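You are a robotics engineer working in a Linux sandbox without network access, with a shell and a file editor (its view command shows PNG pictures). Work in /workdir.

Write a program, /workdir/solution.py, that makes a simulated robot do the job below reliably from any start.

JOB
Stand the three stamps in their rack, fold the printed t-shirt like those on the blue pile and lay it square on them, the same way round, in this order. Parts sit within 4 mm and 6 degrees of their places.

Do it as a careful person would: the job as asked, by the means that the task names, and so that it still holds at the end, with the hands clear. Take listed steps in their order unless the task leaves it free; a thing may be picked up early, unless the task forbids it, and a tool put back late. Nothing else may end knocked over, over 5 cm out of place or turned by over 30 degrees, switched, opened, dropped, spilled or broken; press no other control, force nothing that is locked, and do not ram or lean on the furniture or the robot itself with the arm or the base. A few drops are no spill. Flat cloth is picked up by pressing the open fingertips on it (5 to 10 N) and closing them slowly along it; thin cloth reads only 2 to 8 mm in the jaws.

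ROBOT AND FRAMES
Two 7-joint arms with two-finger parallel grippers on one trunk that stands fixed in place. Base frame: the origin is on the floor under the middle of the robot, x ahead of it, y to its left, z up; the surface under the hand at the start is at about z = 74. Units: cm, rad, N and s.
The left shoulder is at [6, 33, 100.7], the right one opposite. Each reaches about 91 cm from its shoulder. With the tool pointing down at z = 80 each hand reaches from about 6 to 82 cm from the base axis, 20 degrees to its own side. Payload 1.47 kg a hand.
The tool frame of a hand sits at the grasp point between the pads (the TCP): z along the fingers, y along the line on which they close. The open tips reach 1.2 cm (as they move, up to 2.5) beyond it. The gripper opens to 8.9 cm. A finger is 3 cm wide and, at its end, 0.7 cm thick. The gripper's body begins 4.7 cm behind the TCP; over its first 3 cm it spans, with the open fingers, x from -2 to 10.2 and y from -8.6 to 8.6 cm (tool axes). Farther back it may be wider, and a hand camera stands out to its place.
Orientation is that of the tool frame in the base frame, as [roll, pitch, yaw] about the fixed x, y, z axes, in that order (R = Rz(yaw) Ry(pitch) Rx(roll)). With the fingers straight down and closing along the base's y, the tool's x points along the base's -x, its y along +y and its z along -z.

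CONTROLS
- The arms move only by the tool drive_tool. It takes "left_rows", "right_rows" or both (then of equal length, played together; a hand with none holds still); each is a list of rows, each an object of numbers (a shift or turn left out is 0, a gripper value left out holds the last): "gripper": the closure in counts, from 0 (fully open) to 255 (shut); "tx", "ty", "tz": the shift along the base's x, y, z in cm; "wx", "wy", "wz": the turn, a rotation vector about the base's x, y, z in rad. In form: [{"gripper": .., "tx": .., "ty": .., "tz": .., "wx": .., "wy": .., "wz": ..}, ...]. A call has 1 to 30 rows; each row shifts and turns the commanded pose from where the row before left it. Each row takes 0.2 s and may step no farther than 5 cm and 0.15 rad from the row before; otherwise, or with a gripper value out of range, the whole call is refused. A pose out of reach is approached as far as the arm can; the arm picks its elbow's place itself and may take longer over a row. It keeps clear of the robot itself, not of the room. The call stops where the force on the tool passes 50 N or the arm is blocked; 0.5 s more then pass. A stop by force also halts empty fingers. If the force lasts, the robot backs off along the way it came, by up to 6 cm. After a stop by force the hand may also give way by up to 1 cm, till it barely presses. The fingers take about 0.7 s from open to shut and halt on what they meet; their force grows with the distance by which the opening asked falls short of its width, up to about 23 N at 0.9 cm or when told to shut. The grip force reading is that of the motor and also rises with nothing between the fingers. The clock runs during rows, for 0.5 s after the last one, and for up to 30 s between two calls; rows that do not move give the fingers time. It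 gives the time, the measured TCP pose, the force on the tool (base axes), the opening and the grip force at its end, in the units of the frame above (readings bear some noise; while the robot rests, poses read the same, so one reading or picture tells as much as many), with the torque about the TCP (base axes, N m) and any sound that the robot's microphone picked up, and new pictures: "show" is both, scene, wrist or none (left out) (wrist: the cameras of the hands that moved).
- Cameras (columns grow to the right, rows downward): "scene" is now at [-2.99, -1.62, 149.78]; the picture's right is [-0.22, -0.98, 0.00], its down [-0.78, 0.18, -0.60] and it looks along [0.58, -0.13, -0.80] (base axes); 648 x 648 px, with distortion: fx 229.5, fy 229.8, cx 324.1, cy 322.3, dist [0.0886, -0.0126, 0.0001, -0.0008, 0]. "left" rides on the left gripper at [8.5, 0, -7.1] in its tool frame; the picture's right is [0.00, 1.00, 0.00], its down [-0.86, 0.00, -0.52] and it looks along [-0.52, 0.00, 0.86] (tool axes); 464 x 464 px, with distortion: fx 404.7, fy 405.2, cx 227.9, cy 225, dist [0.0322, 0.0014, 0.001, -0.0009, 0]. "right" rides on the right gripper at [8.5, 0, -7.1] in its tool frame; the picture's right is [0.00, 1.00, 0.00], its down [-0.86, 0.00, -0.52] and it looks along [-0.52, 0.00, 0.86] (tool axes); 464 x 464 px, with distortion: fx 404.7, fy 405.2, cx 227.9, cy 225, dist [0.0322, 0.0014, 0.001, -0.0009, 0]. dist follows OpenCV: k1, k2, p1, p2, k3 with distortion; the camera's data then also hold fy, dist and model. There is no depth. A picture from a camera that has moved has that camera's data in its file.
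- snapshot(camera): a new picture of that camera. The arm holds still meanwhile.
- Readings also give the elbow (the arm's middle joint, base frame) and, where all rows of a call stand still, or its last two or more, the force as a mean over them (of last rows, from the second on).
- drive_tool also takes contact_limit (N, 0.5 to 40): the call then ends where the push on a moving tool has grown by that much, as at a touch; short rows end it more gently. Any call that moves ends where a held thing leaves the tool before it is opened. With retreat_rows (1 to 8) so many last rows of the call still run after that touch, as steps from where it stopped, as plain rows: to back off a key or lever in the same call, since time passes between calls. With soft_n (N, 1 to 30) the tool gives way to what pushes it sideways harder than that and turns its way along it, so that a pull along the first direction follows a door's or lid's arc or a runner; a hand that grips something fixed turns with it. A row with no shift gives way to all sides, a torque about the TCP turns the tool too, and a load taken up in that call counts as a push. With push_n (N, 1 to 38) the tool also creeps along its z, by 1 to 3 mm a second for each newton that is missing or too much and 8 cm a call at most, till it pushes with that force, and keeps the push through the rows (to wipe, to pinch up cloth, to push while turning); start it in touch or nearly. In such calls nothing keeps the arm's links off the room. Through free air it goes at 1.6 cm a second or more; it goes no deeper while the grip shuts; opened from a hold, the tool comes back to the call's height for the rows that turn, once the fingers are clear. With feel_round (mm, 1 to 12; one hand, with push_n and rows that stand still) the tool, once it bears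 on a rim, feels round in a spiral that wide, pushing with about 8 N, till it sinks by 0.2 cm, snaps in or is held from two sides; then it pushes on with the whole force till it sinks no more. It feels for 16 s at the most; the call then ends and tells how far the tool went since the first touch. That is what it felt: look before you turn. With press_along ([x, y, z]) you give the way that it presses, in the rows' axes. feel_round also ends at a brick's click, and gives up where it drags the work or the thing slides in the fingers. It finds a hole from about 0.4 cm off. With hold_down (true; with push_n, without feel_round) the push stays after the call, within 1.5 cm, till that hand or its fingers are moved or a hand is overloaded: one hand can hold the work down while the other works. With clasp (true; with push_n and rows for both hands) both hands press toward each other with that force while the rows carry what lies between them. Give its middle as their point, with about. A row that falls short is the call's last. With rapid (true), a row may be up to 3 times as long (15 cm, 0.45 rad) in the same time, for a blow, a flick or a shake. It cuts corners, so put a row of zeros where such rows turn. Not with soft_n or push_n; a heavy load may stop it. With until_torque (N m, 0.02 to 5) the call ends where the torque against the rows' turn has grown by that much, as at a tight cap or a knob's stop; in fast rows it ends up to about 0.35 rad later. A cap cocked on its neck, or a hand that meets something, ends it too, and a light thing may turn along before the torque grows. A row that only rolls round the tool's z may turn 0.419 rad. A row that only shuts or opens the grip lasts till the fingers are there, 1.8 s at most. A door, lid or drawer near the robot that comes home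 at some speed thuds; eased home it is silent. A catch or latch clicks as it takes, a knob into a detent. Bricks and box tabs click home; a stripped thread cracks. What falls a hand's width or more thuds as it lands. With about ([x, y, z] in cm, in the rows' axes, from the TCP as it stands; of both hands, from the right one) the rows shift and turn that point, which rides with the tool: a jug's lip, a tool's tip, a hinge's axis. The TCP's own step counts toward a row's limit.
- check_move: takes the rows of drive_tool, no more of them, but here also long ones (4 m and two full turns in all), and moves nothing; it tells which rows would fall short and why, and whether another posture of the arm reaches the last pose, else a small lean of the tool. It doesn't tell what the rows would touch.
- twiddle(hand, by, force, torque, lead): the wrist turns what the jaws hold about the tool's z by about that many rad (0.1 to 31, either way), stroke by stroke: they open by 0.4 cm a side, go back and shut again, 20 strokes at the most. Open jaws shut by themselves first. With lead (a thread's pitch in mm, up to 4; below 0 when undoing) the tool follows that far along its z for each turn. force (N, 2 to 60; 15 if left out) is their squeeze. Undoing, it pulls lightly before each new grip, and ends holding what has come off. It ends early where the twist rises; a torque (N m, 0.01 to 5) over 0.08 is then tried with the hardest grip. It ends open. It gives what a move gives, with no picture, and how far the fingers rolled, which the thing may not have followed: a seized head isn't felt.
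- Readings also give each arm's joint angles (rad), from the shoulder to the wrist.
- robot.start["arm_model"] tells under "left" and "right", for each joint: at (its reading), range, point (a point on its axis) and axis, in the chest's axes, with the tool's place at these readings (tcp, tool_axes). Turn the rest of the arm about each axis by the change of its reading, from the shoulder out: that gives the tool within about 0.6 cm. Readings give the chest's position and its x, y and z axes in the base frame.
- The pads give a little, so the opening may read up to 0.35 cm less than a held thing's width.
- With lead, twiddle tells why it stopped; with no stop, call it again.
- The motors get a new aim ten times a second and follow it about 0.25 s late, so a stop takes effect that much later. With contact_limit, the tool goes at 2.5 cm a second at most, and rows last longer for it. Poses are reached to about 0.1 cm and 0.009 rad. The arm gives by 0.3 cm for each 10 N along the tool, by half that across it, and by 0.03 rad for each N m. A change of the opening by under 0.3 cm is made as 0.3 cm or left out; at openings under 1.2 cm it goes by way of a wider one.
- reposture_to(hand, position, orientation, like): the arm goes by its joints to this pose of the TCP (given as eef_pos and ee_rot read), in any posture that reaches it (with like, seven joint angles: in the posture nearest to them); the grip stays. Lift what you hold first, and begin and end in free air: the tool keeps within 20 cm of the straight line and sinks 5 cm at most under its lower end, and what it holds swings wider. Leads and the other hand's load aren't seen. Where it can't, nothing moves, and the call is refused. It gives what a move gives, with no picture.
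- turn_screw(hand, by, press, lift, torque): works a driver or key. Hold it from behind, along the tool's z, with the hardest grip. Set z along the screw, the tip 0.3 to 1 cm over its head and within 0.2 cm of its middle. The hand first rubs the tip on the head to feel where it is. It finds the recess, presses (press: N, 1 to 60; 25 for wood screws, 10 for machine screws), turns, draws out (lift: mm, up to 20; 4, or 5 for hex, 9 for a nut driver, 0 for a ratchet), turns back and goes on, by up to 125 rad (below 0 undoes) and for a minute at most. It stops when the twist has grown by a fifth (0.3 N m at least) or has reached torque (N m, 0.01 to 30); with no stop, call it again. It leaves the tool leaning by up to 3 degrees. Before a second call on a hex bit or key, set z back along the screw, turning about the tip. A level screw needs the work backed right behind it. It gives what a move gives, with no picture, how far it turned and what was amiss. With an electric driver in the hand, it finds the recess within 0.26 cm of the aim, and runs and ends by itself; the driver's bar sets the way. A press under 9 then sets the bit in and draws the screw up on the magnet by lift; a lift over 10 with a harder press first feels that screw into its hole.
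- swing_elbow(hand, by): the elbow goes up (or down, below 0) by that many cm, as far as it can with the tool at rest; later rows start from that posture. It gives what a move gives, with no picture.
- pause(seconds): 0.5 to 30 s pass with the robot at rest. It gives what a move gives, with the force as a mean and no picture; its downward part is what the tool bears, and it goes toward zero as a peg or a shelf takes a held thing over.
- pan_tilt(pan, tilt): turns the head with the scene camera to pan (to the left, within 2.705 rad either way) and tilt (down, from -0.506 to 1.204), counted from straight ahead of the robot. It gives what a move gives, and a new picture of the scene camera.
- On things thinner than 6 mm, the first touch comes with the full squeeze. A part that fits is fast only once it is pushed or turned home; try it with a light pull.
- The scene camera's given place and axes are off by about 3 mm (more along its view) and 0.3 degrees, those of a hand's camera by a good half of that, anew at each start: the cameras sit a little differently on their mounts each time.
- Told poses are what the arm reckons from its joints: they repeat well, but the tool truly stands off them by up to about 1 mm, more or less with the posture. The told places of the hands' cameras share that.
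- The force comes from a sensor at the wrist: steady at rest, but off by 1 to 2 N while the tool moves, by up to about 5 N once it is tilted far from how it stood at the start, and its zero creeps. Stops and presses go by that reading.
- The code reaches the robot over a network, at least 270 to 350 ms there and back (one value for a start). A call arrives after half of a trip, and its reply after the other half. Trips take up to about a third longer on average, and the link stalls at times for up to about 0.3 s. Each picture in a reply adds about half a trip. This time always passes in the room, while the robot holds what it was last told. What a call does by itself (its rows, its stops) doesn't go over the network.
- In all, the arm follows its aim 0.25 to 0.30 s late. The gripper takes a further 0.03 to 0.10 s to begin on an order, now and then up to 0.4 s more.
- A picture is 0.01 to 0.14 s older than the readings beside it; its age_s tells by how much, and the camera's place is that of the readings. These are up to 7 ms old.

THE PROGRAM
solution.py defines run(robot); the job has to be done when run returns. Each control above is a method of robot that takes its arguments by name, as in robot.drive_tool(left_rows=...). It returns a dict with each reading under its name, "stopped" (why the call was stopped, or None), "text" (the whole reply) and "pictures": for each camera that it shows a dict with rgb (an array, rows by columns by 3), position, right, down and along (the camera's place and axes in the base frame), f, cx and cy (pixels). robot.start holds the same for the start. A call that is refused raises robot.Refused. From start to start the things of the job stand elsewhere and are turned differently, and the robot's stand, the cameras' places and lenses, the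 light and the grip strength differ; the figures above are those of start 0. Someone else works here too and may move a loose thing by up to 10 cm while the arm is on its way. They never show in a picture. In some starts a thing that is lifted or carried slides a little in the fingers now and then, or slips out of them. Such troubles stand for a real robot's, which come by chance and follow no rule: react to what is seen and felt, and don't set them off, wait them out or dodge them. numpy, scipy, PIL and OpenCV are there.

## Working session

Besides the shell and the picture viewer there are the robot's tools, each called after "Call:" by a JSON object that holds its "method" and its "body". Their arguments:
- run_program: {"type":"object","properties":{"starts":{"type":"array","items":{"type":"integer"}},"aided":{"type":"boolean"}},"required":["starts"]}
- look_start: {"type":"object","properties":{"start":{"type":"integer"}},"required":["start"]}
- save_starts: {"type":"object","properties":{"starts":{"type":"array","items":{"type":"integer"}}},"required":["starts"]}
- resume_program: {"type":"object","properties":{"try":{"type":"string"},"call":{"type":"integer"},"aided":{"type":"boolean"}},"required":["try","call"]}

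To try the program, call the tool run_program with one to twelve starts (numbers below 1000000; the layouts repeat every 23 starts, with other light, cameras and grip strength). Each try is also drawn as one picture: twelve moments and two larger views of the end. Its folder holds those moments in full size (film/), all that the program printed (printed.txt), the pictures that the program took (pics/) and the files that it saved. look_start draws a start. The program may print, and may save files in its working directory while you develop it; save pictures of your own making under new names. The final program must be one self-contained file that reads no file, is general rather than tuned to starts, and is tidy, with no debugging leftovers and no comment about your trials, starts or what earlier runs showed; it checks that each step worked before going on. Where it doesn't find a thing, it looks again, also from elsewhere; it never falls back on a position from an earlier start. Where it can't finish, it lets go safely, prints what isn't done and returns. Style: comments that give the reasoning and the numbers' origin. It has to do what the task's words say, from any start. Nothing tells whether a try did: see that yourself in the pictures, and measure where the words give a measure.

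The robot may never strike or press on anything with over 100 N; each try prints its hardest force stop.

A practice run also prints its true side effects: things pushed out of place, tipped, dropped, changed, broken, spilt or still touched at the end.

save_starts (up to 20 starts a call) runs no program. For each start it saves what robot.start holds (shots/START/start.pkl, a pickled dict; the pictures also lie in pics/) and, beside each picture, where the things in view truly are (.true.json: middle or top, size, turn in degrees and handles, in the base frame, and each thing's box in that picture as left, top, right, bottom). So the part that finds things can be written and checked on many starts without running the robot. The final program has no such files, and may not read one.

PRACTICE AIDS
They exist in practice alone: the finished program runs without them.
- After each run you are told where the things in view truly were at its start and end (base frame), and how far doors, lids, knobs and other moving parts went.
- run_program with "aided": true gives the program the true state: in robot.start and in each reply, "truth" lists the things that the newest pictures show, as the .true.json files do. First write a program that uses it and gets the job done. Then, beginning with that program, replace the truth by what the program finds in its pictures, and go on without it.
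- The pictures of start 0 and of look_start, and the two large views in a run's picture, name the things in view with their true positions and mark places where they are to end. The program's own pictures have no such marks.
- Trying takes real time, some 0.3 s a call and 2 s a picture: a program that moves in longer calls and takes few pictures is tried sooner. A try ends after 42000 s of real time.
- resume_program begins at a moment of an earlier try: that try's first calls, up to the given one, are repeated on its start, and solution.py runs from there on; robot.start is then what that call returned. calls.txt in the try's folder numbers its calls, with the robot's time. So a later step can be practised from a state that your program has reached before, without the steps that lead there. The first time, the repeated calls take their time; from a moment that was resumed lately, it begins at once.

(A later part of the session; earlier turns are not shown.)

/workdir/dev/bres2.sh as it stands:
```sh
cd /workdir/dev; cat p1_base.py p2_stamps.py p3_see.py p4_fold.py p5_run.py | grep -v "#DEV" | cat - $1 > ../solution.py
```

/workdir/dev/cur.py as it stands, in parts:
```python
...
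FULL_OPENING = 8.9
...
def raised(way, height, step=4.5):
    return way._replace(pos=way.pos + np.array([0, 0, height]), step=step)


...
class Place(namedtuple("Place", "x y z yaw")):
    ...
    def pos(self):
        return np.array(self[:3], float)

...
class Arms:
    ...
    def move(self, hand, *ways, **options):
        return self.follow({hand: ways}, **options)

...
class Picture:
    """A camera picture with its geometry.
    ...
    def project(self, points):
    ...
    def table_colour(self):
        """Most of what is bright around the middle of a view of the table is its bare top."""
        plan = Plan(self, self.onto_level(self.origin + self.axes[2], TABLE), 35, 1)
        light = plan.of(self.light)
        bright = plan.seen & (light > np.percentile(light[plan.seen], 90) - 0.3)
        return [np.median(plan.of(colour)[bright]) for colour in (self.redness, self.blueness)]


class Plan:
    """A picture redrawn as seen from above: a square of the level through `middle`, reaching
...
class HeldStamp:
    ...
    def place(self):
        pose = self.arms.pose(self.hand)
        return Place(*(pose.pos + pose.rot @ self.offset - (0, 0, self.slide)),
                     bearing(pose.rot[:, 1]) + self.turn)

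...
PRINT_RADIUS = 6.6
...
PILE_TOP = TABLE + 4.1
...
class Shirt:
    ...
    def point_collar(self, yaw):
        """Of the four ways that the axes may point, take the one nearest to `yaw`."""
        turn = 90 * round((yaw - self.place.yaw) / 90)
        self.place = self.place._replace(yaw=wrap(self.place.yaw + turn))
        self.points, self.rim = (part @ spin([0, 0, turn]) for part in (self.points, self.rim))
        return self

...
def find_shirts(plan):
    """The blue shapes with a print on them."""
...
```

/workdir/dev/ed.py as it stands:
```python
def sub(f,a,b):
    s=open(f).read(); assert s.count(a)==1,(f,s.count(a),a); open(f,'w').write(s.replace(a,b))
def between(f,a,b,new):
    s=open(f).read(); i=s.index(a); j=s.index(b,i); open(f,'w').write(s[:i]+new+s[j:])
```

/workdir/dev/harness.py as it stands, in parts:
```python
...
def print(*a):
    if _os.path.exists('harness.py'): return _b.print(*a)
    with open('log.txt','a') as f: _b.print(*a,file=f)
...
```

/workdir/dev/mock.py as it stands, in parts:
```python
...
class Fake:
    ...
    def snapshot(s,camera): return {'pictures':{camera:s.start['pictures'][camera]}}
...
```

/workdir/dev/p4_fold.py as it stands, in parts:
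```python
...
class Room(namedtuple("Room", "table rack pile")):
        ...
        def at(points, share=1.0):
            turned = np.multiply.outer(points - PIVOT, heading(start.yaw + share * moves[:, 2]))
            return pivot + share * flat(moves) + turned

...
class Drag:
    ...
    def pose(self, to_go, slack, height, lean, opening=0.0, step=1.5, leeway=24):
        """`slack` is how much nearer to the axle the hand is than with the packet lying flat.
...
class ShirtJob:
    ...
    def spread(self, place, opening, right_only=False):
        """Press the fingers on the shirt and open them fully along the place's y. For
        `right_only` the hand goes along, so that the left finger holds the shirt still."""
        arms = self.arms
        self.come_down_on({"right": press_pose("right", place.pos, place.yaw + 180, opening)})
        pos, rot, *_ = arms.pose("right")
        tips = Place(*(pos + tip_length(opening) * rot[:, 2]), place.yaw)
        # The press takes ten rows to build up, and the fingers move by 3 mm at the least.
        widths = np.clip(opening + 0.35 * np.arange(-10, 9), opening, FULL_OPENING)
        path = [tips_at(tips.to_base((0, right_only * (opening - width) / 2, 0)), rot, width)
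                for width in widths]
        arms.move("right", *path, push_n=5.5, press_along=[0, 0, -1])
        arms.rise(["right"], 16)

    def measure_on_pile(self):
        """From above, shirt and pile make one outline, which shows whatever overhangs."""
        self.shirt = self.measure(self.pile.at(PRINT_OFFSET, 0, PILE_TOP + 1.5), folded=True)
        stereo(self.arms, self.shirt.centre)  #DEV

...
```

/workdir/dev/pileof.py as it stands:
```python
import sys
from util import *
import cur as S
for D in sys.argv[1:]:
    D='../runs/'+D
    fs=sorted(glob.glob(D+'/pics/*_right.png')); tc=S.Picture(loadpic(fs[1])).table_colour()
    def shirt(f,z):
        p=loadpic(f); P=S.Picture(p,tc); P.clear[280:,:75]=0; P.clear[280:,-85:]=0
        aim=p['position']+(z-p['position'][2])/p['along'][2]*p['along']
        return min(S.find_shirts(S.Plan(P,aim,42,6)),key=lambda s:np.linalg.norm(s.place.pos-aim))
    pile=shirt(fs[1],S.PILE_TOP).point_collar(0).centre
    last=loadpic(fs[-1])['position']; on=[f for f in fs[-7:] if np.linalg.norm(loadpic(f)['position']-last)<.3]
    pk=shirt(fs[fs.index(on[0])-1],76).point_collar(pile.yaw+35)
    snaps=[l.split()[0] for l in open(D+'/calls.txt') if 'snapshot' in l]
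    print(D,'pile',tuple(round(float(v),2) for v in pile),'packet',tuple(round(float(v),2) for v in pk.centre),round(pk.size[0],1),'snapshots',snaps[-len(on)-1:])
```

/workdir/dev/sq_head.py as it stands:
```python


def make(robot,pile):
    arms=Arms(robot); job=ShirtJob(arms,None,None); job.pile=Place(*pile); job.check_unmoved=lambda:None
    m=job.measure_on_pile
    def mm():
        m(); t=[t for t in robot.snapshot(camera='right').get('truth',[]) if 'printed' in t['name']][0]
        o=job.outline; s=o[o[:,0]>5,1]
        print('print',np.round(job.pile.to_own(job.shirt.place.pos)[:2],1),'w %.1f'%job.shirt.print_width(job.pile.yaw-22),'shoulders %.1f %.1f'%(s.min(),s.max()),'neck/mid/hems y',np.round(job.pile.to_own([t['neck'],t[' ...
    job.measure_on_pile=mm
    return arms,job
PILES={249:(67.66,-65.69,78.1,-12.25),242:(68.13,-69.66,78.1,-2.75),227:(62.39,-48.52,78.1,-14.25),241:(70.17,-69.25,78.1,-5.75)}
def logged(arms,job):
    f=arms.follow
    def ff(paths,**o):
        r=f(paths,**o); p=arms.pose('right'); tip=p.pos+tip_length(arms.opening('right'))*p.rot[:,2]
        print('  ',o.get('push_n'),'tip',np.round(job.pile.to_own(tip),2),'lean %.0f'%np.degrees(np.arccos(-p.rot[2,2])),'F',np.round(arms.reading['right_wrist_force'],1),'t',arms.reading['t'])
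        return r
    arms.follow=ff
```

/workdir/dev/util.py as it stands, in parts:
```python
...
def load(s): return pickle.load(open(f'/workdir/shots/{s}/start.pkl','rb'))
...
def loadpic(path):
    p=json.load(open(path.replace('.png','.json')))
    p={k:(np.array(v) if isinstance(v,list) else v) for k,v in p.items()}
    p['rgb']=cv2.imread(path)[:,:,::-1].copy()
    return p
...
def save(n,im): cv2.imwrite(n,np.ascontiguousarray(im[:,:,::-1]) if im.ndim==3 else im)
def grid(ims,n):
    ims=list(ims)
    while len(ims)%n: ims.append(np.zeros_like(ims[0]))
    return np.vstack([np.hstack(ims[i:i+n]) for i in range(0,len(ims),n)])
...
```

View /workdir/dev/a.png

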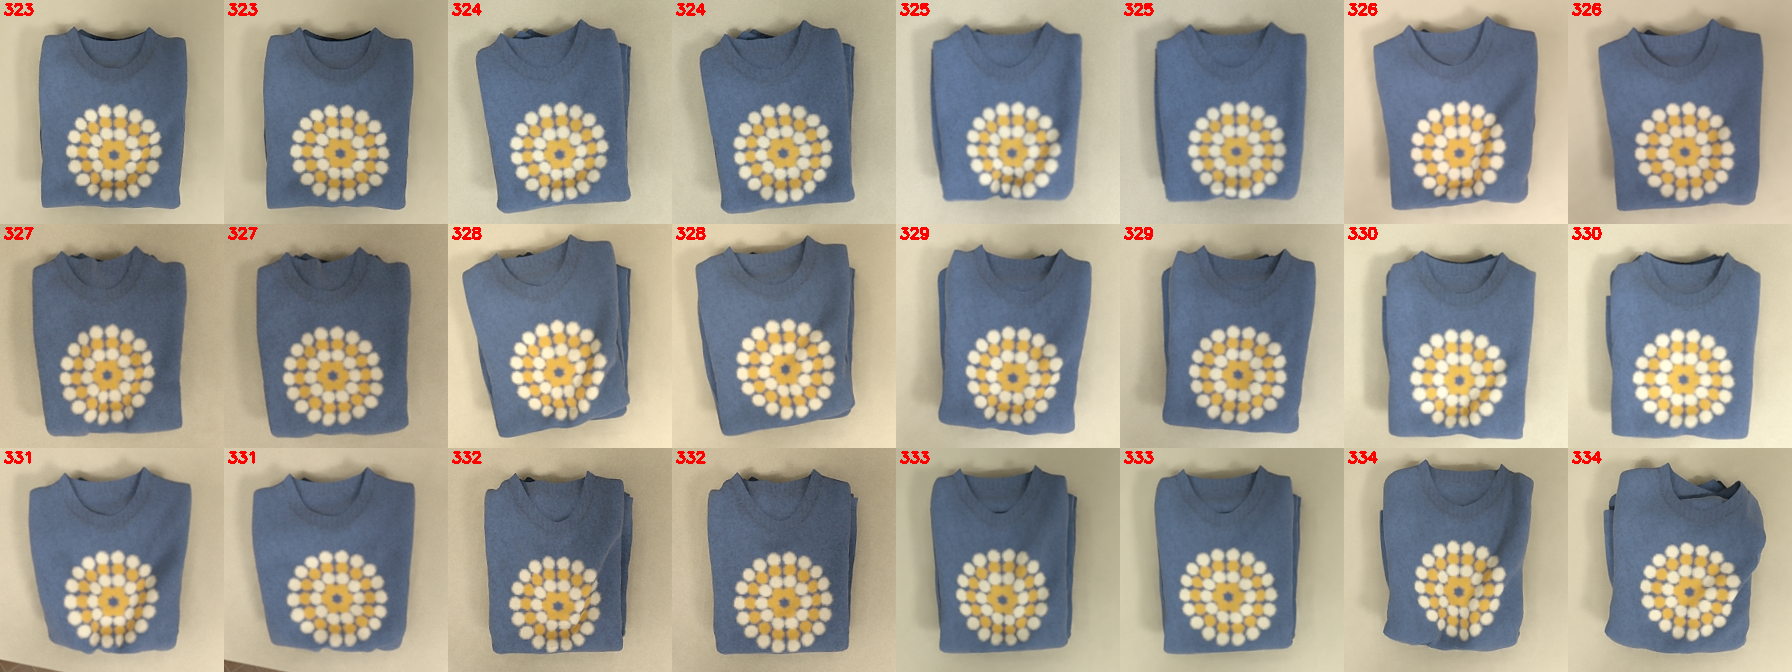

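View /workdir/dev/b.png

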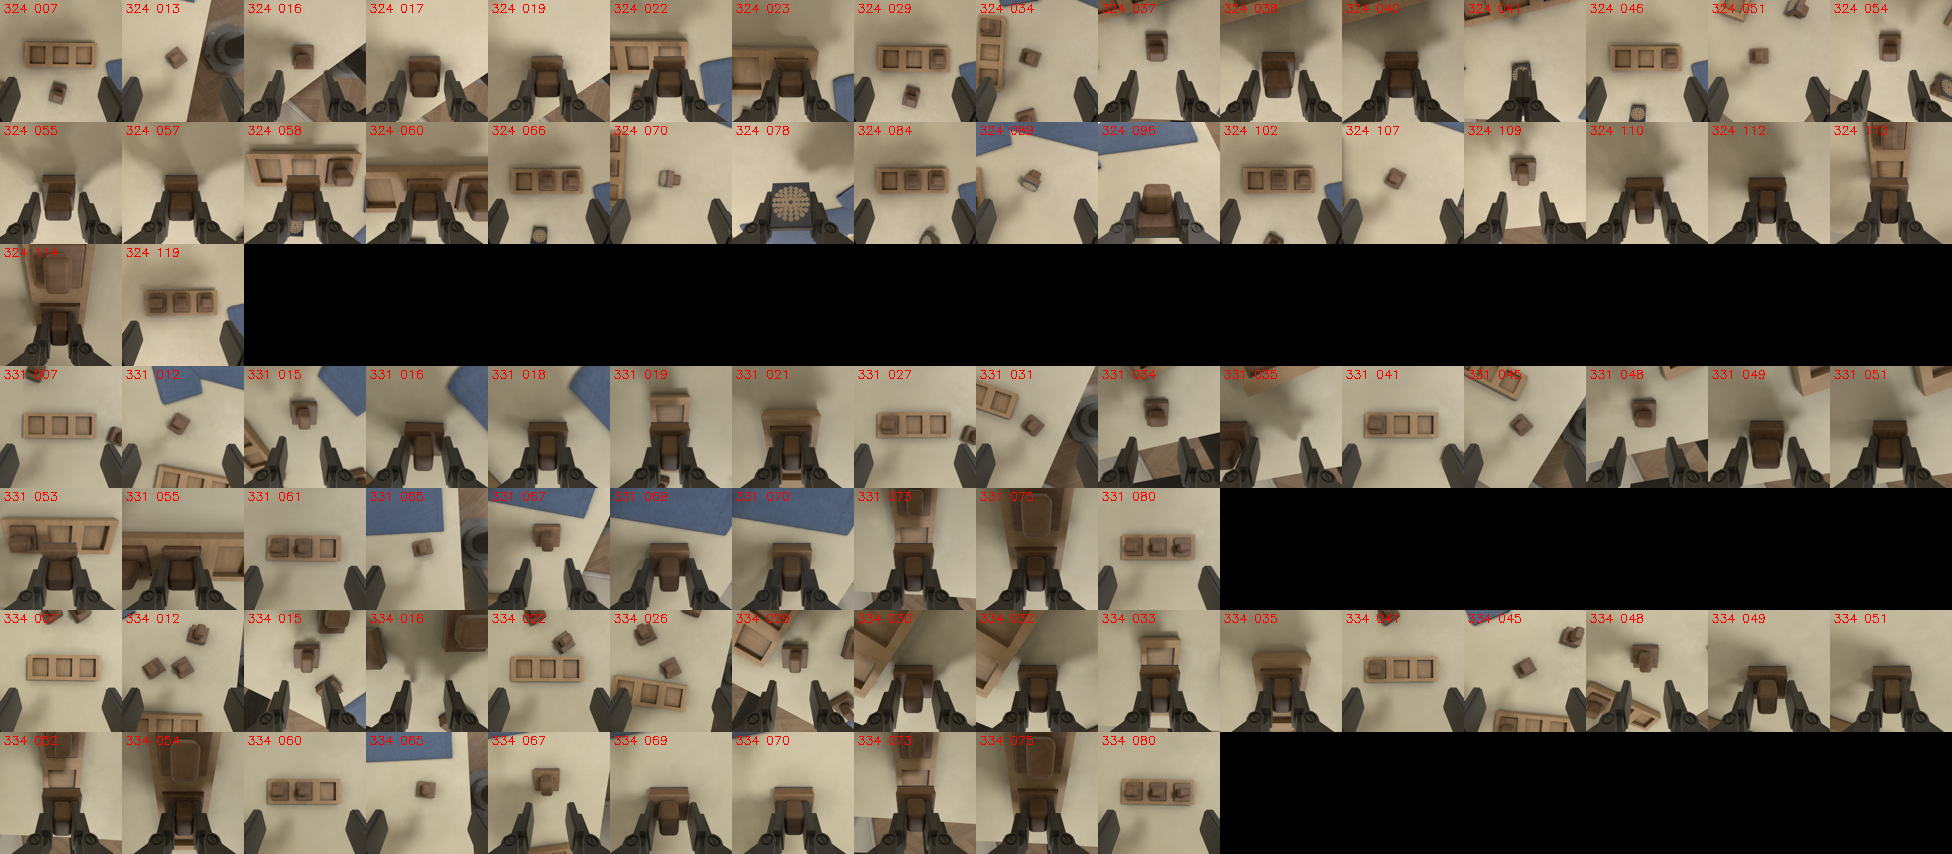

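```bash
cd /workdir/dev; ls ../runs/100_start334/pics | grep png | tail -9 | tr '\n' ' '; tail -26 ../runs/100_start334/calls.txt | tr '\n' ';'; python pileof.py 100_start334; python - <<'E'
from util import *
import cur as S
D='../runs/100_start334/pics/'
fs=sorted(glob.glob(D+'*.png'))[-6:]
ims=[]
for f in fs:
    p=loadpic(f)
    if 'scene' in f:
        c=S.Picture(p).project([68,-69.6,82]).astype(int); im=p['rgb'][c[1]-45:c[1]+45,c[0]-45:c[0]+45]
    else: im=p['rgb'][70:370,80:380]
    im=cv2.resize(im,(560,560),interpolation=cv2.INTER_CUBIC); cv2.putText(im,f[-13:],(3,14),0,.5,(255,0,0),1); ims.append(im)
save('a.png',grid(ims,3))
E
```

```text
196_scene.png 201_right.png 204_scene.png 212_right.png 216_scene.png 221_scene.png 226_scene.png 231_scene.png 235_right.png 176 500.9 s drive_tool;177 504.2 s reposture_to;178 504.5 s snapshot;179 506.6 s reposture_to;180 508.3 s drive_tool;181 510.4 s drive_tool;182 515.2 s drive_tool;183 517.1 s drive_tool;184 518.6 s reposture_to;185 520.4 s drive_tool;186 522.3 s drive_tool;187 527.1 s drive_tool;188 528.9 s drive_tool;189 530.9 s reposture_to;190 533.2 s drive_tool;191 535.3 s drive_tool;192 540.1 s drive_tool;193 541.8 s drive_tool;194 543.2 s reposture_to;195 544.7 s drive_tool;196 546.6 s drive_tool;197 551.5 s drive_tool;198 553.4 s drive_tool;199 555.8 s reposture_to;200 556.2 s snapshot;201 559.1 s reposture_to;../runs/100_start334 pile (68.22, -69.55, 78.1, -2.5) packet (90.18, -49.05, 76.0, 51.5) 23.7 snapshots ['167', '178', '200']
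```

View /workdir/dev/a.png

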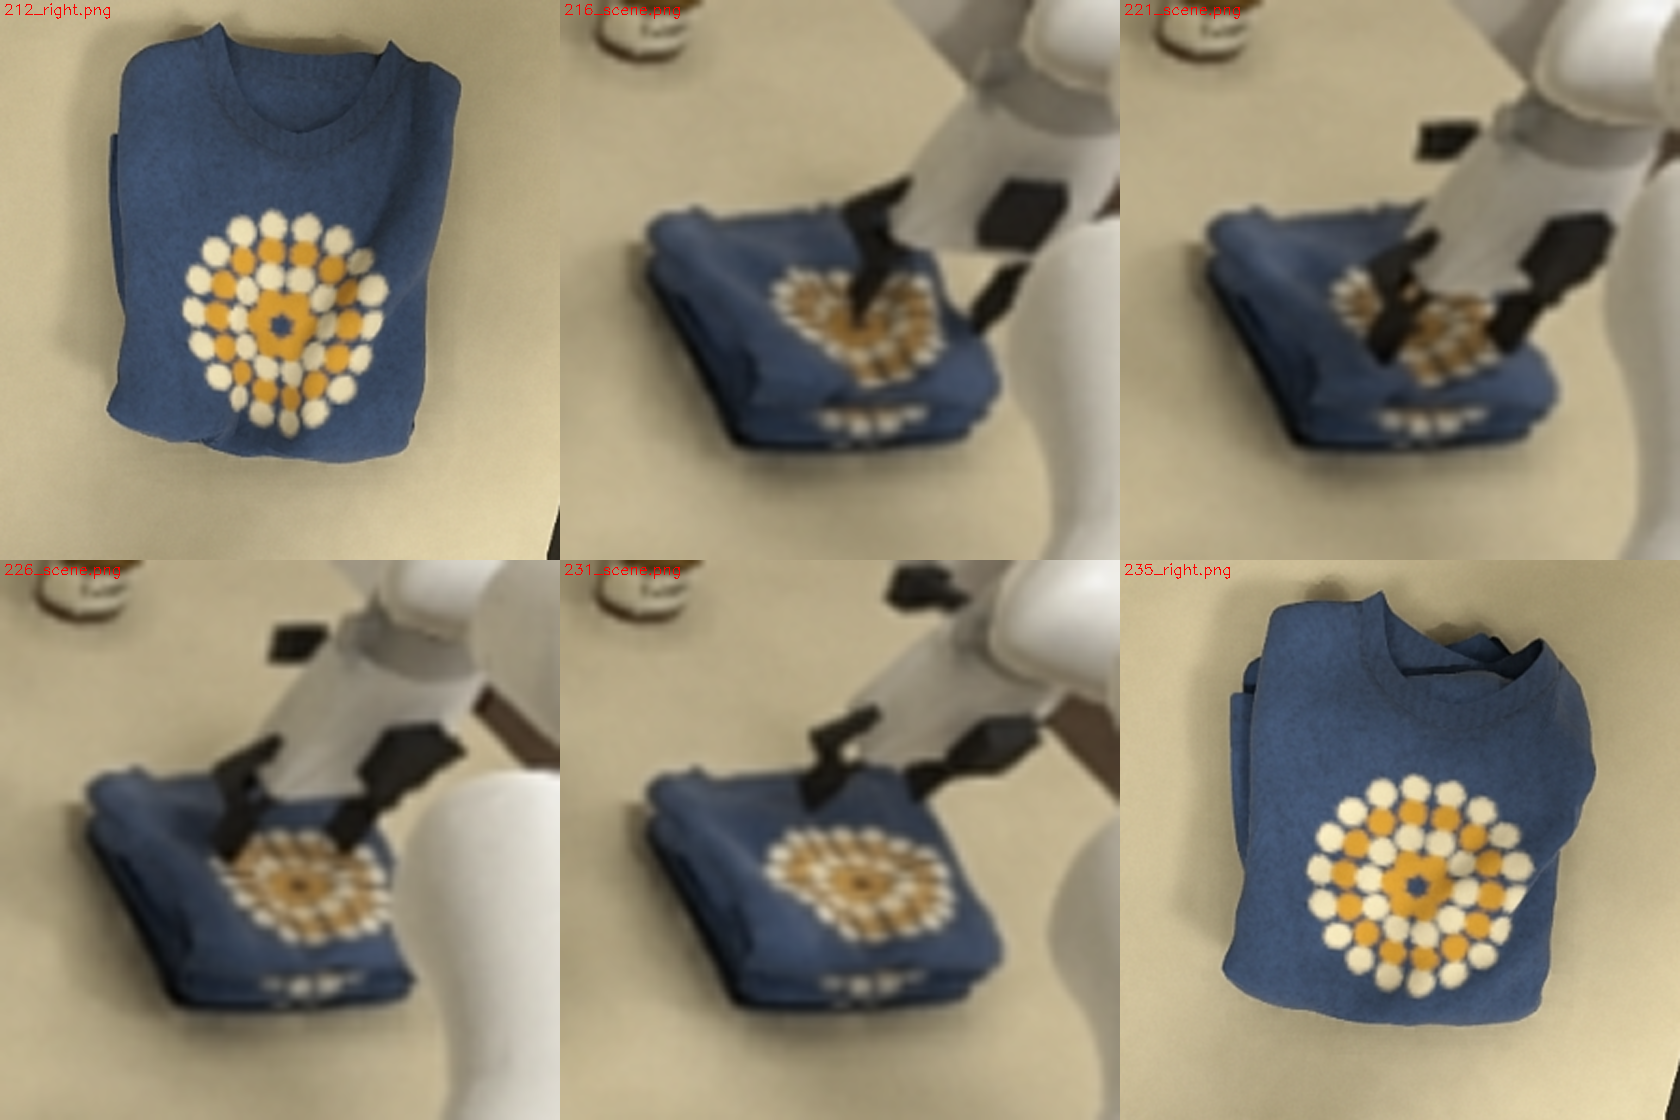

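```bash
cd /workdir/dev; cat sq_head.py > sq4h.py; cat >> sq4h.py <<'E'
PILES[334]=(68.22,-69.55,78.1,-2.5)
def spread_seen(arms,job,place,opening,right_only=False):
    rise=arms.rise
    def slow(hands,h):
        if arms.pose('right').pos[2]>85: return rise(hands,h)
        for dz in (0,2.5,2.5):
            arms.move('right',raised(arms.pose('right'),dz),show='both')
        rise(hands,h); arms.move('right',arms.pose('right'),show='both'); arms.reading['pictures']={}
    arms.rise=slow; job.spread(place,opening,right_only); arms.rise=rise
E
cp sq4h.py sq4.py; cat >> sq4.py <<'E'
def run(robot):
    arms,job=make(robot,PILES[334]); logged(arms,job)
    o=PRINT_RADIUS+.2
    spread_seen(arms,job,job.pile.at(4,-o/2,PILE_TOP+3),o,True)
    job.measure_on_pile()
E
sh bres2.sh sq4.py; python - <<'E'
import json,numpy as np
for n in ('212_right','235_right'):
    print({k:v for k,v in json.load(open(f'../runs/100_start334/pics/{n}.json')).items() if k in('position','along')})
E
```

```text
{'position': [66.5, -69.39, 121.51], 'along': [-0.0053, -0.0008, -1.0]}
{'position': [66.43, -69.46, 121.42], 'along': [-0.0046, 0.0021, -1.0]}
```

Call:
{"method": "resume_program", "body": {"try": "100_start334", "call": 193, "aided": true}}

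```text
start 334: the program ran to its end; ended at 562 s after 12 calls; force stops 0; side effects: none; picture: runs/101_start334/film.png
truly, at the start (base frame, cm): stamp rack middle [60.7, 19.5, 75.0], turned -86.0 degrees; carved stamp middle [54.4, -5.2, 76.3], turned 171.0 degrees; carved stamp middle [57.5, 3.8, 76.3], turned -52.0 degrees; carved stamp middle [65.1, 4.8, 76.3], turned 38.0 degrees; printed t-shirt middle [70.1, -30.0, 74.2], its own corners (two of the hem, then the upper outer ends) [[47.0, -13.3, 74.2], [47.0, -46.6, 74.2], [81.6, -55.2, 74.3], [81.6, -4.8, 74.3]], the middle of its top edge [90.4, -30.0, 74.2], 100% lying open
truly, at the end (base frame, cm): stamp rack middle [60.3, 19.8, 75.0], turned -86.0 degrees; carved stamp middle [54.2, 19.4, 77.3], turned -85.0 degrees; carved stamp middle [66.5, 20.2, 77.3], turned -87.0 degrees; carved stamp middle [60.4, 19.8, 77.3], turned 94.0 degrees; printed t-shirt middle [67.4, -69.6, 79.3], its own corners (two of the hem, then the upper outer ends) [[74.8, -66.1, 79.0], [74.3, -74.0, 79.1], [72.1, -67.2, 79.0], [72.5, -74.9, 79.8]], the middle of its top edge [79.6, -71.5, 78.3], 30% lying open; folded blue t-shirt middle [68.0, -69.5, 77.1], turned -92.0 degrees; folded blue t-shirt middle [69.1, -70.5, 75.0], turned -95.0 degrees
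   None tip [ 1.7  -2.07 15.45] lean 20 F [ 0.2 -0.1 -0.3] t 543.2
   None tip [ 3.92 -3.41  3.92] lean 20 F [-0.1  0.1 -0.1] t 545.1
   5.5 tip [ 4.07 -4.38  1.22] lean 20 F [-0.5  1.8  4.7] t 550.0
   None tip [ 4.07 -4.38  1.22] lean 20 F [-0.6  1.8  4.6] t 551.1
   None tip [ 3.95 -4.54  3.18] lean 20 F [0.4 0.3 0.2] t 552.7
   None tip [ 3.99 -4.42  5.66] lean 20 F [0.  0.1 0.1] t 554.9
   None tip [ 2.03 -3.34 10.84] lean 20 F [0.1 0.1 0.1] t 556.9
   None tip [ 1.98 -3.41 10.87] lean 20 F [0.4 0.1 0. ] t 558.8
print [-3.3 -1.1] w 11.9 shoulders -9.9 9.5 neck/mid/hems y [-1.5 -0.1  3.7 -4.2]
```

```bash
cd /workdir/dev; cat > sq4v.py <<'E'
from util import *
import cur as S,sys
fs=sorted(glob.glob('../runs/'+sys.argv[1]+'*/pics/*.png'))[-int(sys.argv[2]):]
ims=[]
for f in fs:
    p=loadpic(f)
    if 'scene' in f:
        c=S.Picture(p).project([68,-69.6,82]).astype(int); im=p['rgb'][c[1]-45:c[1]+45,c[0]-45:c[0]+45]
    else: im=p['rgb']
    im=cv2.resize(im,(380,380),interpolation=cv2.INTER_CUBIC); cv2.putText(im,f[-13:],(3,14),0,.5,(255,0,0),1); ims.append(im)
while len(ims)%5: ims.append(ims[0]*0)
save('a.png',grid(ims,5))
E
python sq4v.py 101 10
```

```text
(no output)
```

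View /workdir/dev/a.png

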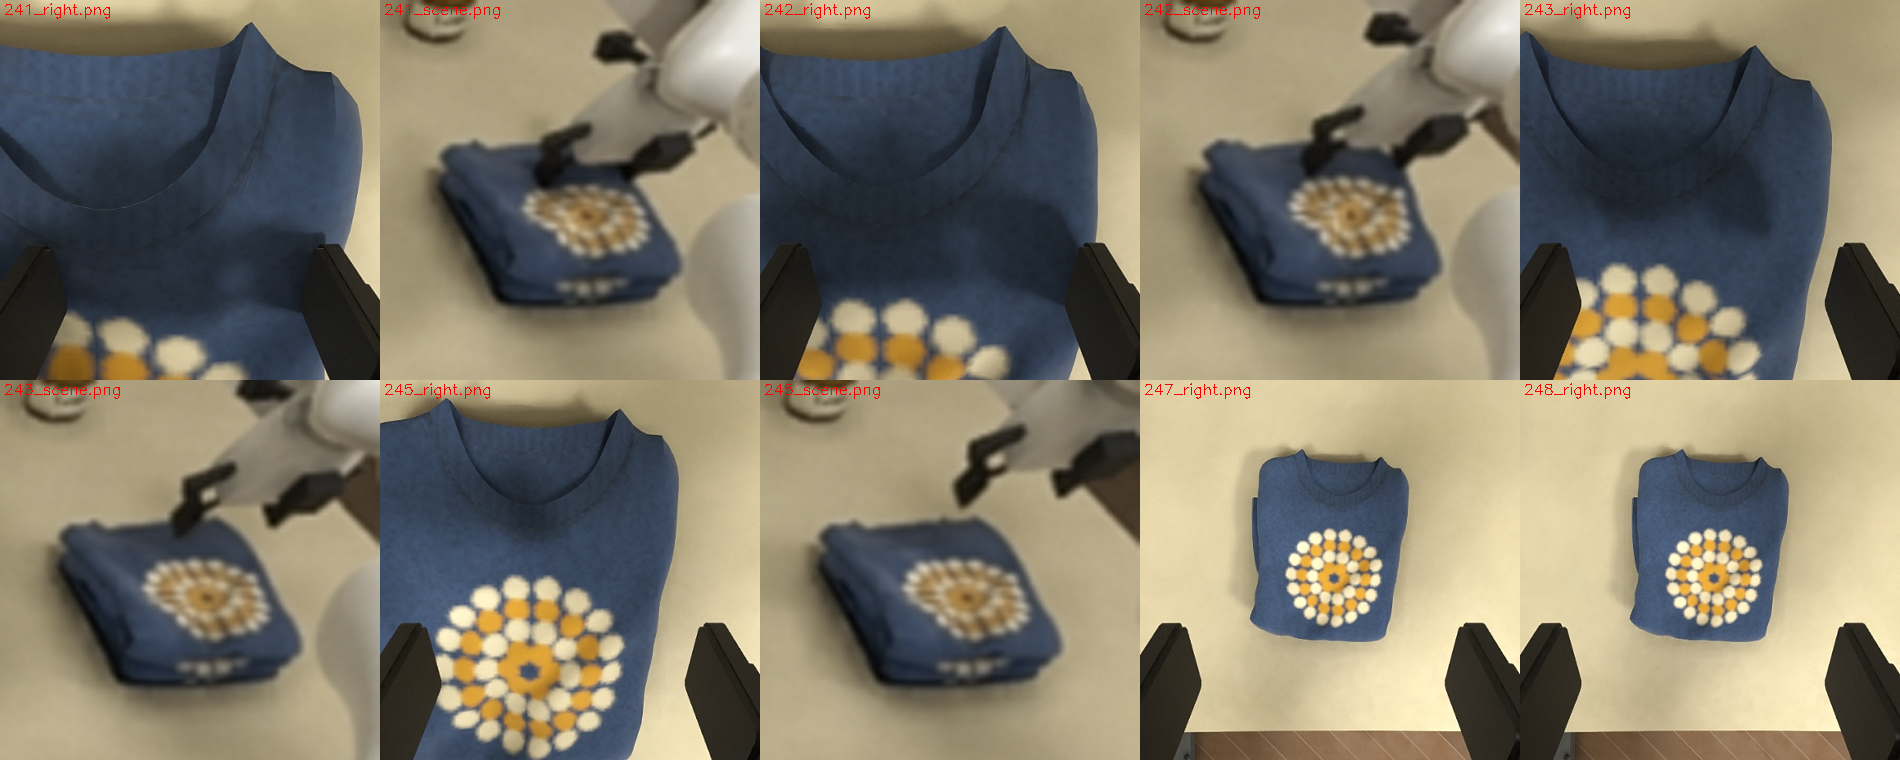

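```bash
cd /workdir/dev; python - <<'E' > pile334.txt
from util import *
import cur as S
D='../runs/100_start334'
fs=sorted(glob.glob(D+'/pics/*_right.png')); tc=S.Picture(loadpic(fs[1])).table_colour()
p0=loadpic(fs[1])['position']
for f in fs[2:-2]:
    p=loadpic(f)
    if np.linalg.norm(p['position']-p0)<4:
        P=S.Picture(p,tc); P.clear[280:,:75]=0; P.clear[280:,-85:]=0
        aim=p['position']+(S.PILE_TOP-p['position'][2])/p['along'][2]*p['along']
        c=min(S.find_shirts(S.Plan(P,aim,42,6)),key=lambda s:np.linalg.norm(s.place.pos-aim)).point_collar(0).centre
        print('PILES[334]=',tuple(round(float(v),3) for v in c))
E
cat pile334.txt; cat sq4h.py pile334.txt > sq4.py; cat >> sq4.py <<'E'
def run(robot):
    arms,job=make(robot,PILES[334]); logged(arms,job)
    o=PRINT_RADIUS+.2
    job.spread(job.pile.at(4,-o/2,PILE_TOP+3),o,True)
    robot.snapshot(camera='right'); robot.snapshot(camera='scene')
    job.measure_on_pile()
E
sh bres2.sh sq4.py
```

```text
PILES[334]= (68.073, -69.444, 78.1, -2.0)
```

Call:
{"method": "resume_program", "body": {"try": "100_start334", "call": 193, "aided": true}}

```text
start 334: the program ran to its end; ended at 557 s after 10 calls; force stops 0; side effects: none; picture: runs/102_start334/film.png
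truly, at the start (base frame, cm): stamp rack middle [60.7, 19.5, 75.0], turned -86.0 degrees; carved stamp middle [54.4, -5.2, 76.3], turned 171.0 degrees; carved stamp middle [57.5, 3.8, 76.3], turned -52.0 degrees; carved stamp middle [65.1, 4.8, 76.3], turned 38.0 degrees; printed t-shirt middle [70.1, -30.0, 74.2], its own corners (two of the hem, then the upper outer ends) [[47.0, -13.3, 74.2], [47.0, -46.6, 74.2], [81.6, -55.2, 74.3], [81.6, -4.8, 74.3]], the middle of its top edge [90.4, -30.0, 74.2], 100% lying open
truly, at the end (base frame, cm): stamp rack middle [60.3, 19.8, 75.0], turned -86.0 degrees; carved stamp middle [54.2, 19.4, 77.3], turned -85.0 degrees; carved stamp middle [66.5, 20.2, 77.3], turned -87.0 degrees; carved stamp middle [60.4, 19.8, 77.3], turned 94.0 degrees; printed t-shirt middle [67.2, -69.7, 79.5], its own corners (two of the hem, then the upper outer ends) [[74.8, -66.1, 78.9], [74.5, -73.8, 79.2], [72.1, -67.4, 79.0], [72.1, -74.9, 80.3]], the middle of its top edge [77.2, -73.0, 78.3], 28% lying open; folded blue t-shirt middle [68.0, -69.5, 77.1], turned -92.0 degrees; folded blue t-shirt middle [69.1, -70.5, 75.0], turned -95.0 degrees
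   None tip [ 1.79 -2.15 15.4 ] lean 20 F [ 0.1 -0.2 -0.1] t 543.4
   None tip [ 4.02 -3.41  4.03] lean 20 F [0.1 0.2 0.4] t 545.3
   5.5 tip [ 4.08 -4.36  1.33] lean 20 F [-0.8  2.1  4.6] t 550.2
   None tip [ 2.24 -3.46 10.4 ] lean 20 F [ 0.1  0.3 -0.3] t 552.1
print [-3.6 -1. ] w 12.2 shoulders -9.9 9.3 neck/mid/hems y [-3.2 -0.3  3.6 -4.1]
```

```bash
cd /workdir/dev; python sq4v.py 102 5
```

```text
(no output)
```

View /workdir/dev/a.png

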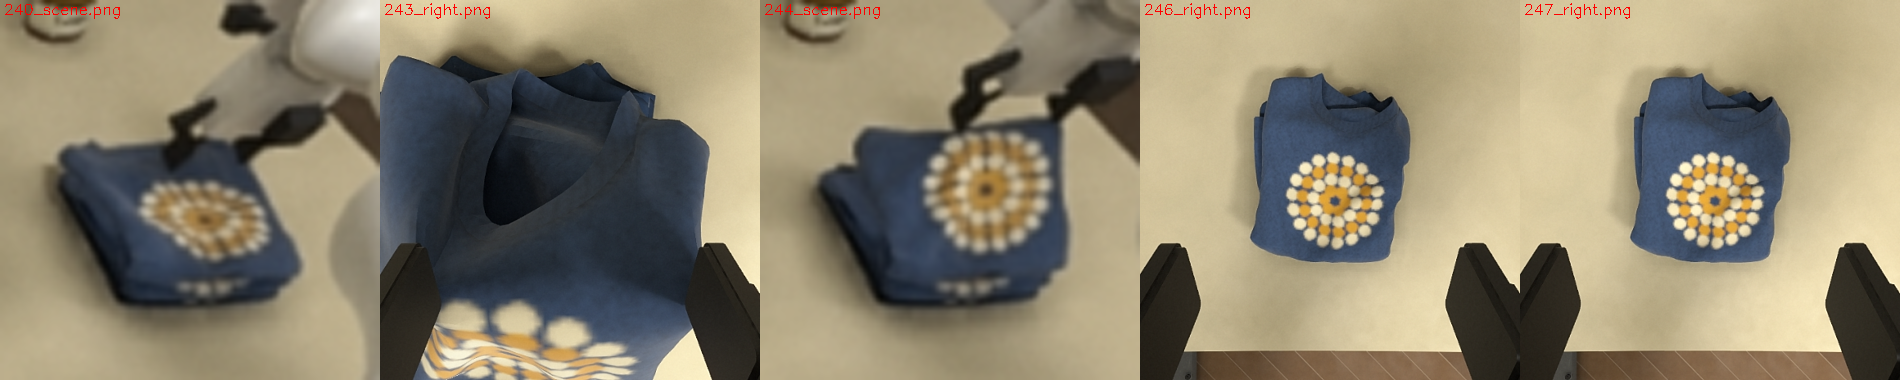

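```bash
cd /workdir/dev; cat sq4h.py pile334.txt > sq5h.py; cat >> sq5h.py <<'E'
def run(robot):
    arms,job=make(robot,PILES[334]); logged(arms,job)
    o=PRINT_RADIUS+.2
    rise=arms.rise
    def slow(hands,h):
        if arms.pose('right').pos[2]<85: let_go(arms,arms.pose('right'))
        rise(hands,h)
    arms.rise=slow
    job.spread(job.pile.at(4,-o/2,PILE_TOP+3),o,True)
    robot.snapshot(camera='right'); robot.snapshot(camera='scene')
    job.measure_on_pile()
E
cp sq5h.py sq5.py; cat >> sq5.py <<'E'
def let_go(arms,p): arms.move('right',raised(p,2,0.4))
E
sh bres2.sh sq5.py
```

```text
(no output)
```

Call:
{"method": "resume_program", "body": {"try": "100_start334", "call": 193, "aided": true}}

```text
start 334: the program ran to its end; ended at 559 s after 11 calls; force stops 0; side effects: none; picture: runs/103_start334/film.png
truly, at the start (base frame, cm): stamp rack middle [60.7, 19.5, 75.0], turned -86.0 degrees; carved stamp middle [54.4, -5.2, 76.3], turned 171.0 degrees; carved stamp middle [57.5, 3.8, 76.3], turned -52.0 degrees; carved stamp middle [65.1, 4.8, 76.3], turned 38.0 degrees; printed t-shirt middle [70.1, -30.0, 74.2], its own corners (two of the hem, then the upper outer ends) [[47.0, -13.3, 74.2], [47.0, -46.6, 74.2], [81.6, -55.2, 74.3], [81.6, -4.8, 74.3]], the middle of its top edge [90.4, -30.0, 74.2], 100% lying open
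truly, at the end (base frame, cm): stamp rack middle [60.3, 19.8, 75.0], turned -86.0 degrees; carved stamp middle [54.2, 19.4, 77.3], turned -85.0 degrees; carved stamp middle [66.5, 20.2, 77.3], turned -87.0 degrees; carved stamp middle [60.4, 19.8, 77.3], turned 94.0 degrees; printed t-shirt middle [67.2, -69.8, 79.5], its own corners (two of the hem, then the upper outer ends) [[74.8, -66.1, 78.9], [74.5, -73.9, 79.0], [72.1, -67.6, 79.0], [72.0, -75.1, 80.2]], the middle of its top edge [77.4, -73.2, 78.3], 28% lying open; folded blue t-shirt middle [68.0, -69.5, 77.1], turned -92.0 degrees; folded blue t-shirt middle [69.1, -70.5, 75.0], turned -95.0 degrees
   None tip [ 1.79 -2.15 15.4 ] lean 20 F [ 0.1 -0.1 -0.1] t 543.4
   None tip [ 3.99 -3.41  4.05] lean 20 F [0.  0.3 0.3] t 545.3
   5.5 tip [ 4.06 -4.39  1.31] lean 20 F [-0.6  1.9  4.8] t 550.2
   None tip [ 4.03 -4.49  2.85] lean 20 F [ 0.1  0.3 -0.7] t 552.1
   None tip [ 2.12 -3.3  10.4 ] lean 20 F [ 0.2  0.2 -1.8] t 553.7
print [-3.6 -1.1] w 11.9 shoulders -10.8 9.3 neck/mid/hems y [-3.4 -0.4  3.6 -4.2]
```

```bash
cd /workdir/dev; cp sq5h.py sq5.py; cat >> sq5.py <<'E'
def let_go(arms,p): arms.move('right',raised(p,1.5,0.5),*[raised(p,1.5)._replace(opening=7.9)]*3)
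E
sh bres2.sh sq5.py
```

```text
(no output)
```

Call:
{"method": "resume_program", "body": {"try": "100_start334", "call": 193, "aided": true}}

```text
start 334: the program ran to its end; ended at 561 s after 12 calls; force stops 0; side effects: none; picture: runs/104_start334/film.png
truly, at the start (base frame, cm): stamp rack middle [60.7, 19.5, 75.0], turned -86.0 degrees; carved stamp middle [54.4, -5.2, 76.3], turned 171.0 degrees; carved stamp middle [57.5, 3.8, 76.3], turned -52.0 degrees; carved stamp middle [65.1, 4.8, 76.3], turned 38.0 degrees; printed t-shirt middle [70.1, -30.0, 74.2], its own corners (two of the hem, then the upper outer ends) [[47.0, -13.3, 74.2], [47.0, -46.6, 74.2], [81.6, -55.2, 74.3], [81.6, -4.8, 74.3]], the middle of its top edge [90.4, -30.0, 74.2], 100% lying open
truly, at the end (base frame, cm): stamp rack middle [60.3, 19.8, 75.0], turned -86.0 degrees; carved stamp middle [54.2, 19.4, 77.3], turned -85.0 degrees; carved stamp middle [66.5, 20.2, 77.3], turned -87.0 degrees; carved stamp middle [60.4, 19.8, 77.3], turned 94.0 degrees; printed t-shirt middle [67.4, -69.6, 79.3], its own corners (two of the hem, then the upper outer ends) [[74.8, -66.1, 79.0], [74.4, -74.0, 79.1], [72.1, -67.2, 79.0], [72.5, -74.9, 79.9]], the middle of its top edge [79.5, -71.5, 78.3], 29% lying open; folded blue t-shirt middle [68.0, -69.5, 77.1], turned -92.0 degrees; folded blue t-shirt middle [69.1, -70.5, 75.0], turned -95.0 degrees
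   None tip [ 1.8  -2.19 15.38] lean 20 F [ 0.2 -0.1 -0.2] t 543.2
   None tip [ 4.02 -3.35  4.14] lean 20 F [0.2 0.1 0.3] t 545.1
   5.5 tip [ 4.08 -4.26  1.25] lean 20 F [-0.3  2.2  4.3] t 550.0
   None tip [ 4.05 -4.44  2.09] lean 20 F [-0.1  0.3 -0.2] t 552.7
   None tip [ 2.16 -3.24 10.21] lean 20 F [ 0.1  0.  -1.8] t 554.1
   None tip [ 2.13 -3.3  10.78] lean 20 F [ 0.   0.  -0.2] t 556.8
print [-3.1 -1.1] w 12.0 shoulders -10.0 9.3 neck/mid/hems y [-1.7 -0.2  3.6 -4.3]
```

```bash
cd /workdir/dev; python sq4v.py 103 4; cp a.png c.png; python sq4v.py 104 4; python -c "
import cv2,numpy as np
cv2.imwrite('a.png',np.vstack([cv2.imread('c.png'),cv2.imread('a.png')])[:,:1140])"
```

```text
(no output)
```

View /workdir/dev/a.png

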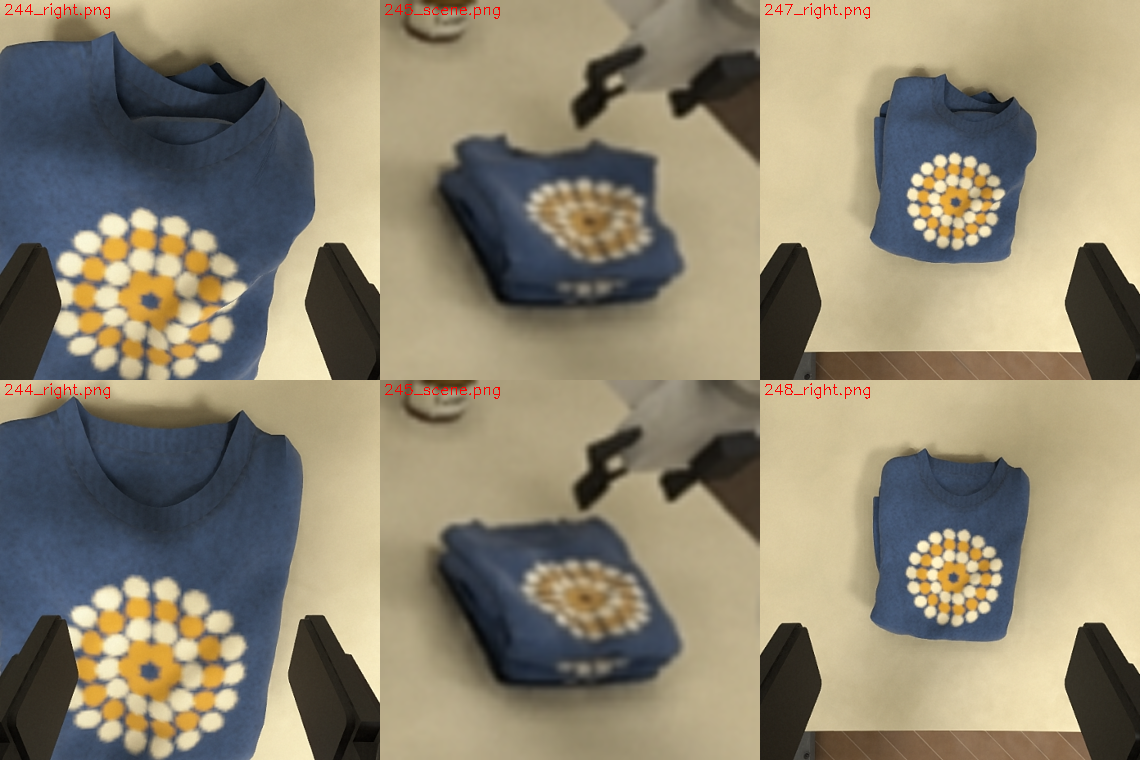

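```bash
cd /workdir/dev; python - <<'E'
from ed import *
sub('p4_fold.py','''        arms.move("right", *path, push_n=5.5, press_along=[0, 0, -1])
''','''        arms.move("right", *path, push_n=5.5, press_along=[0, 0, -1])
        # Taut cloth can cling to the tips and rise with them, so they slacken it before they go.
        lifted = raised(arms.pose("right"), 2.5, step=0.8)
        arms.move("right", lifted, *[lifted._replace(opening=FULL_OPENING - 1)] * 3)
''')
E
sh bres2.sh sq4.py
```

```text
(no output)
```

Call:
{"method": "resume_program", "body": {"try": "100_start334", "call": 193, "aided": true}}

```text
start 334: the program ran to its end; ended at 562 s after 12 calls; force stops 0; side effects: none; picture: runs/105_start334/film.png
truly, at the start (base frame, cm): stamp rack middle [60.7, 19.5, 75.0], turned -86.0 degrees; carved stamp middle [54.4, -5.2, 76.3], turned 171.0 degrees; carved stamp middle [57.5, 3.8, 76.3], turned -52.0 degrees; carved stamp middle [65.1, 4.8, 76.3], turned 38.0 degrees; printed t-shirt middle [70.1, -30.0, 74.2], its own corners (two of the hem, then the upper outer ends) [[47.0, -13.3, 74.2], [47.0, -46.6, 74.2], [81.6, -55.2, 74.3], [81.6, -4.8, 74.3]], the middle of its top edge [90.4, -30.0, 74.2], 100% lying open
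truly, at the end (base frame, cm): stamp rack middle [60.3, 19.8, 75.0], turned -86.0 degrees; carved stamp middle [54.2, 19.4, 77.3], turned -85.0 degrees; carved stamp middle [66.5, 20.2, 77.3], turned -87.0 degrees; carved stamp middle [60.4, 19.8, 77.3], turned 94.0 degrees; printed t-shirt middle [67.4, -69.6, 79.3], its own corners (two of the hem, then the upper outer ends) [[74.8, -66.1, 79.0], [74.4, -74.0, 79.1], [72.1, -67.2, 79.0], [72.5, -74.9, 79.9]], the middle of its top edge [79.5, -71.6, 78.3], 29% lying open; folded blue t-shirt middle [68.0, -69.5, 77.1], turned -92.0 degrees; folded blue t-shirt middle [69.1, -70.5, 75.0], turned -95.0 degrees
   None tip [ 1.8  -2.19 15.38] lean 20 F [ 0.1  0.  -0.3] t 543.2
   None tip [ 4.02 -3.35  4.14] lean 20 F [0.2 0.1 0.3] t 545.1
   5.5 tip [ 4.11 -4.28  1.22] lean 20 F [-1.3  2.2  4.5] t 550.0
   None tip [ 4.1  -4.46  3.05] lean 20 F [ 0.1  0.1 -0.3] t 552.9
   None tip [ 2.43 -3.39 10.38] lean 20 F [ 0.1  0.1 -0.2] t 555.2
   None tip [ 2.23 -3.4  10.82] lean 20 F [ 0.3  0.1 -0.4] t 558.6
print [-3.2 -1.1] w 12.0 shoulders -10.0 9.3 neck/mid/hems y [-1.8 -0.2  3.6 -4.3]
```

```bash
cd /workdir/dev; sed 's/job.pile.at(4,-o\/2/job.pile.at(4.04,0.03-o\/2/' sq4.py > sq6.py; sh bres2.sh sq6.py
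```

```text
(no output)
```

Call:
{"method": "resume_program", "body": {"try": "100_start334", "call": 193, "aided": true}}

```text
start 334: the program ran to its end; ended at 562 s after 12 calls; force stops 0; side effects: none; picture: runs/106_start334/film.png
truly, at the start (base frame, cm): stamp rack middle [60.7, 19.5, 75.0], turned -86.0 degrees; carved stamp middle [54.4, -5.2, 76.3], turned 171.0 degrees; carved stamp middle [57.5, 3.8, 76.3], turned -52.0 degrees; carved stamp middle [65.1, 4.8, 76.3], turned 38.0 degrees; printed t-shirt middle [70.1, -30.0, 74.2], its own corners (two of the hem, then the upper outer ends) [[47.0, -13.3, 74.2], [47.0, -46.6, 74.2], [81.6, -55.2, 74.3], [81.6, -4.8, 74.3]], the middle of its top edge [90.4, -30.0, 74.2], 100% lying open
truly, at the end (base frame, cm): stamp rack middle [60.3, 19.8, 75.0], turned -86.0 degrees; carved stamp middle [54.2, 19.4, 77.3], turned -85.0 degrees; carved stamp middle [66.5, 20.2, 77.3], turned -87.0 degrees; carved stamp middle [60.4, 19.8, 77.3], turned 94.0 degrees; printed t-shirt middle [67.4, -69.6, 79.3], its own corners (two of the hem, then the upper outer ends) [[74.8, -66.1, 79.0], [74.4, -73.9, 79.1], [72.1, -67.1, 79.0], [72.5, -74.8, 79.9]], the middle of its top edge [79.5, -71.4, 78.3], 29% lying open; folded blue t-shirt middle [68.0, -69.5, 77.1], turned -92.0 degrees; folded blue t-shirt middle [69.1, -70.5, 75.0], turned -95.0 degrees
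   None tip [ 1.81 -2.12 15.4 ] lean 20 F [0.2 0.  0. ] t 543.2
   None tip [ 4.04 -3.33  4.05] lean 20 F [0.1 0.2 0.1] t 545.1
   5.5 tip [ 4.12 -4.29  1.26] lean 20 F [-0.8  2.2  4.8] t 550.0
   None tip [ 4.15 -4.43  3.09] lean 20 F [ 0.1 -0.1 -0.5] t 552.9
   None tip [ 2.41 -3.39 10.32] lean 20 F [ 0.   0.1 -0.1] t 555.2
   None tip [ 2.23 -3.39 10.77] lean 20 F [ 0.2  0.1 -0.5] t 558.6
print [-3.2 -1.1] w 12.0 shoulders -10.0 9.3 neck/mid/hems y [-1.6 -0.2  3.6 -4.2]
```

```bash
cd /workdir/dev; python sq4v.py 105 4; cp a.png c.png; python sq4v.py 106 4; python -c "
import cv2,numpy as np
cv2.imwrite('a.png',np.vstack([cv2.imread('c.png'),cv2.imread('a.png')])[:,:1140])"
```

```text
(no output)
```

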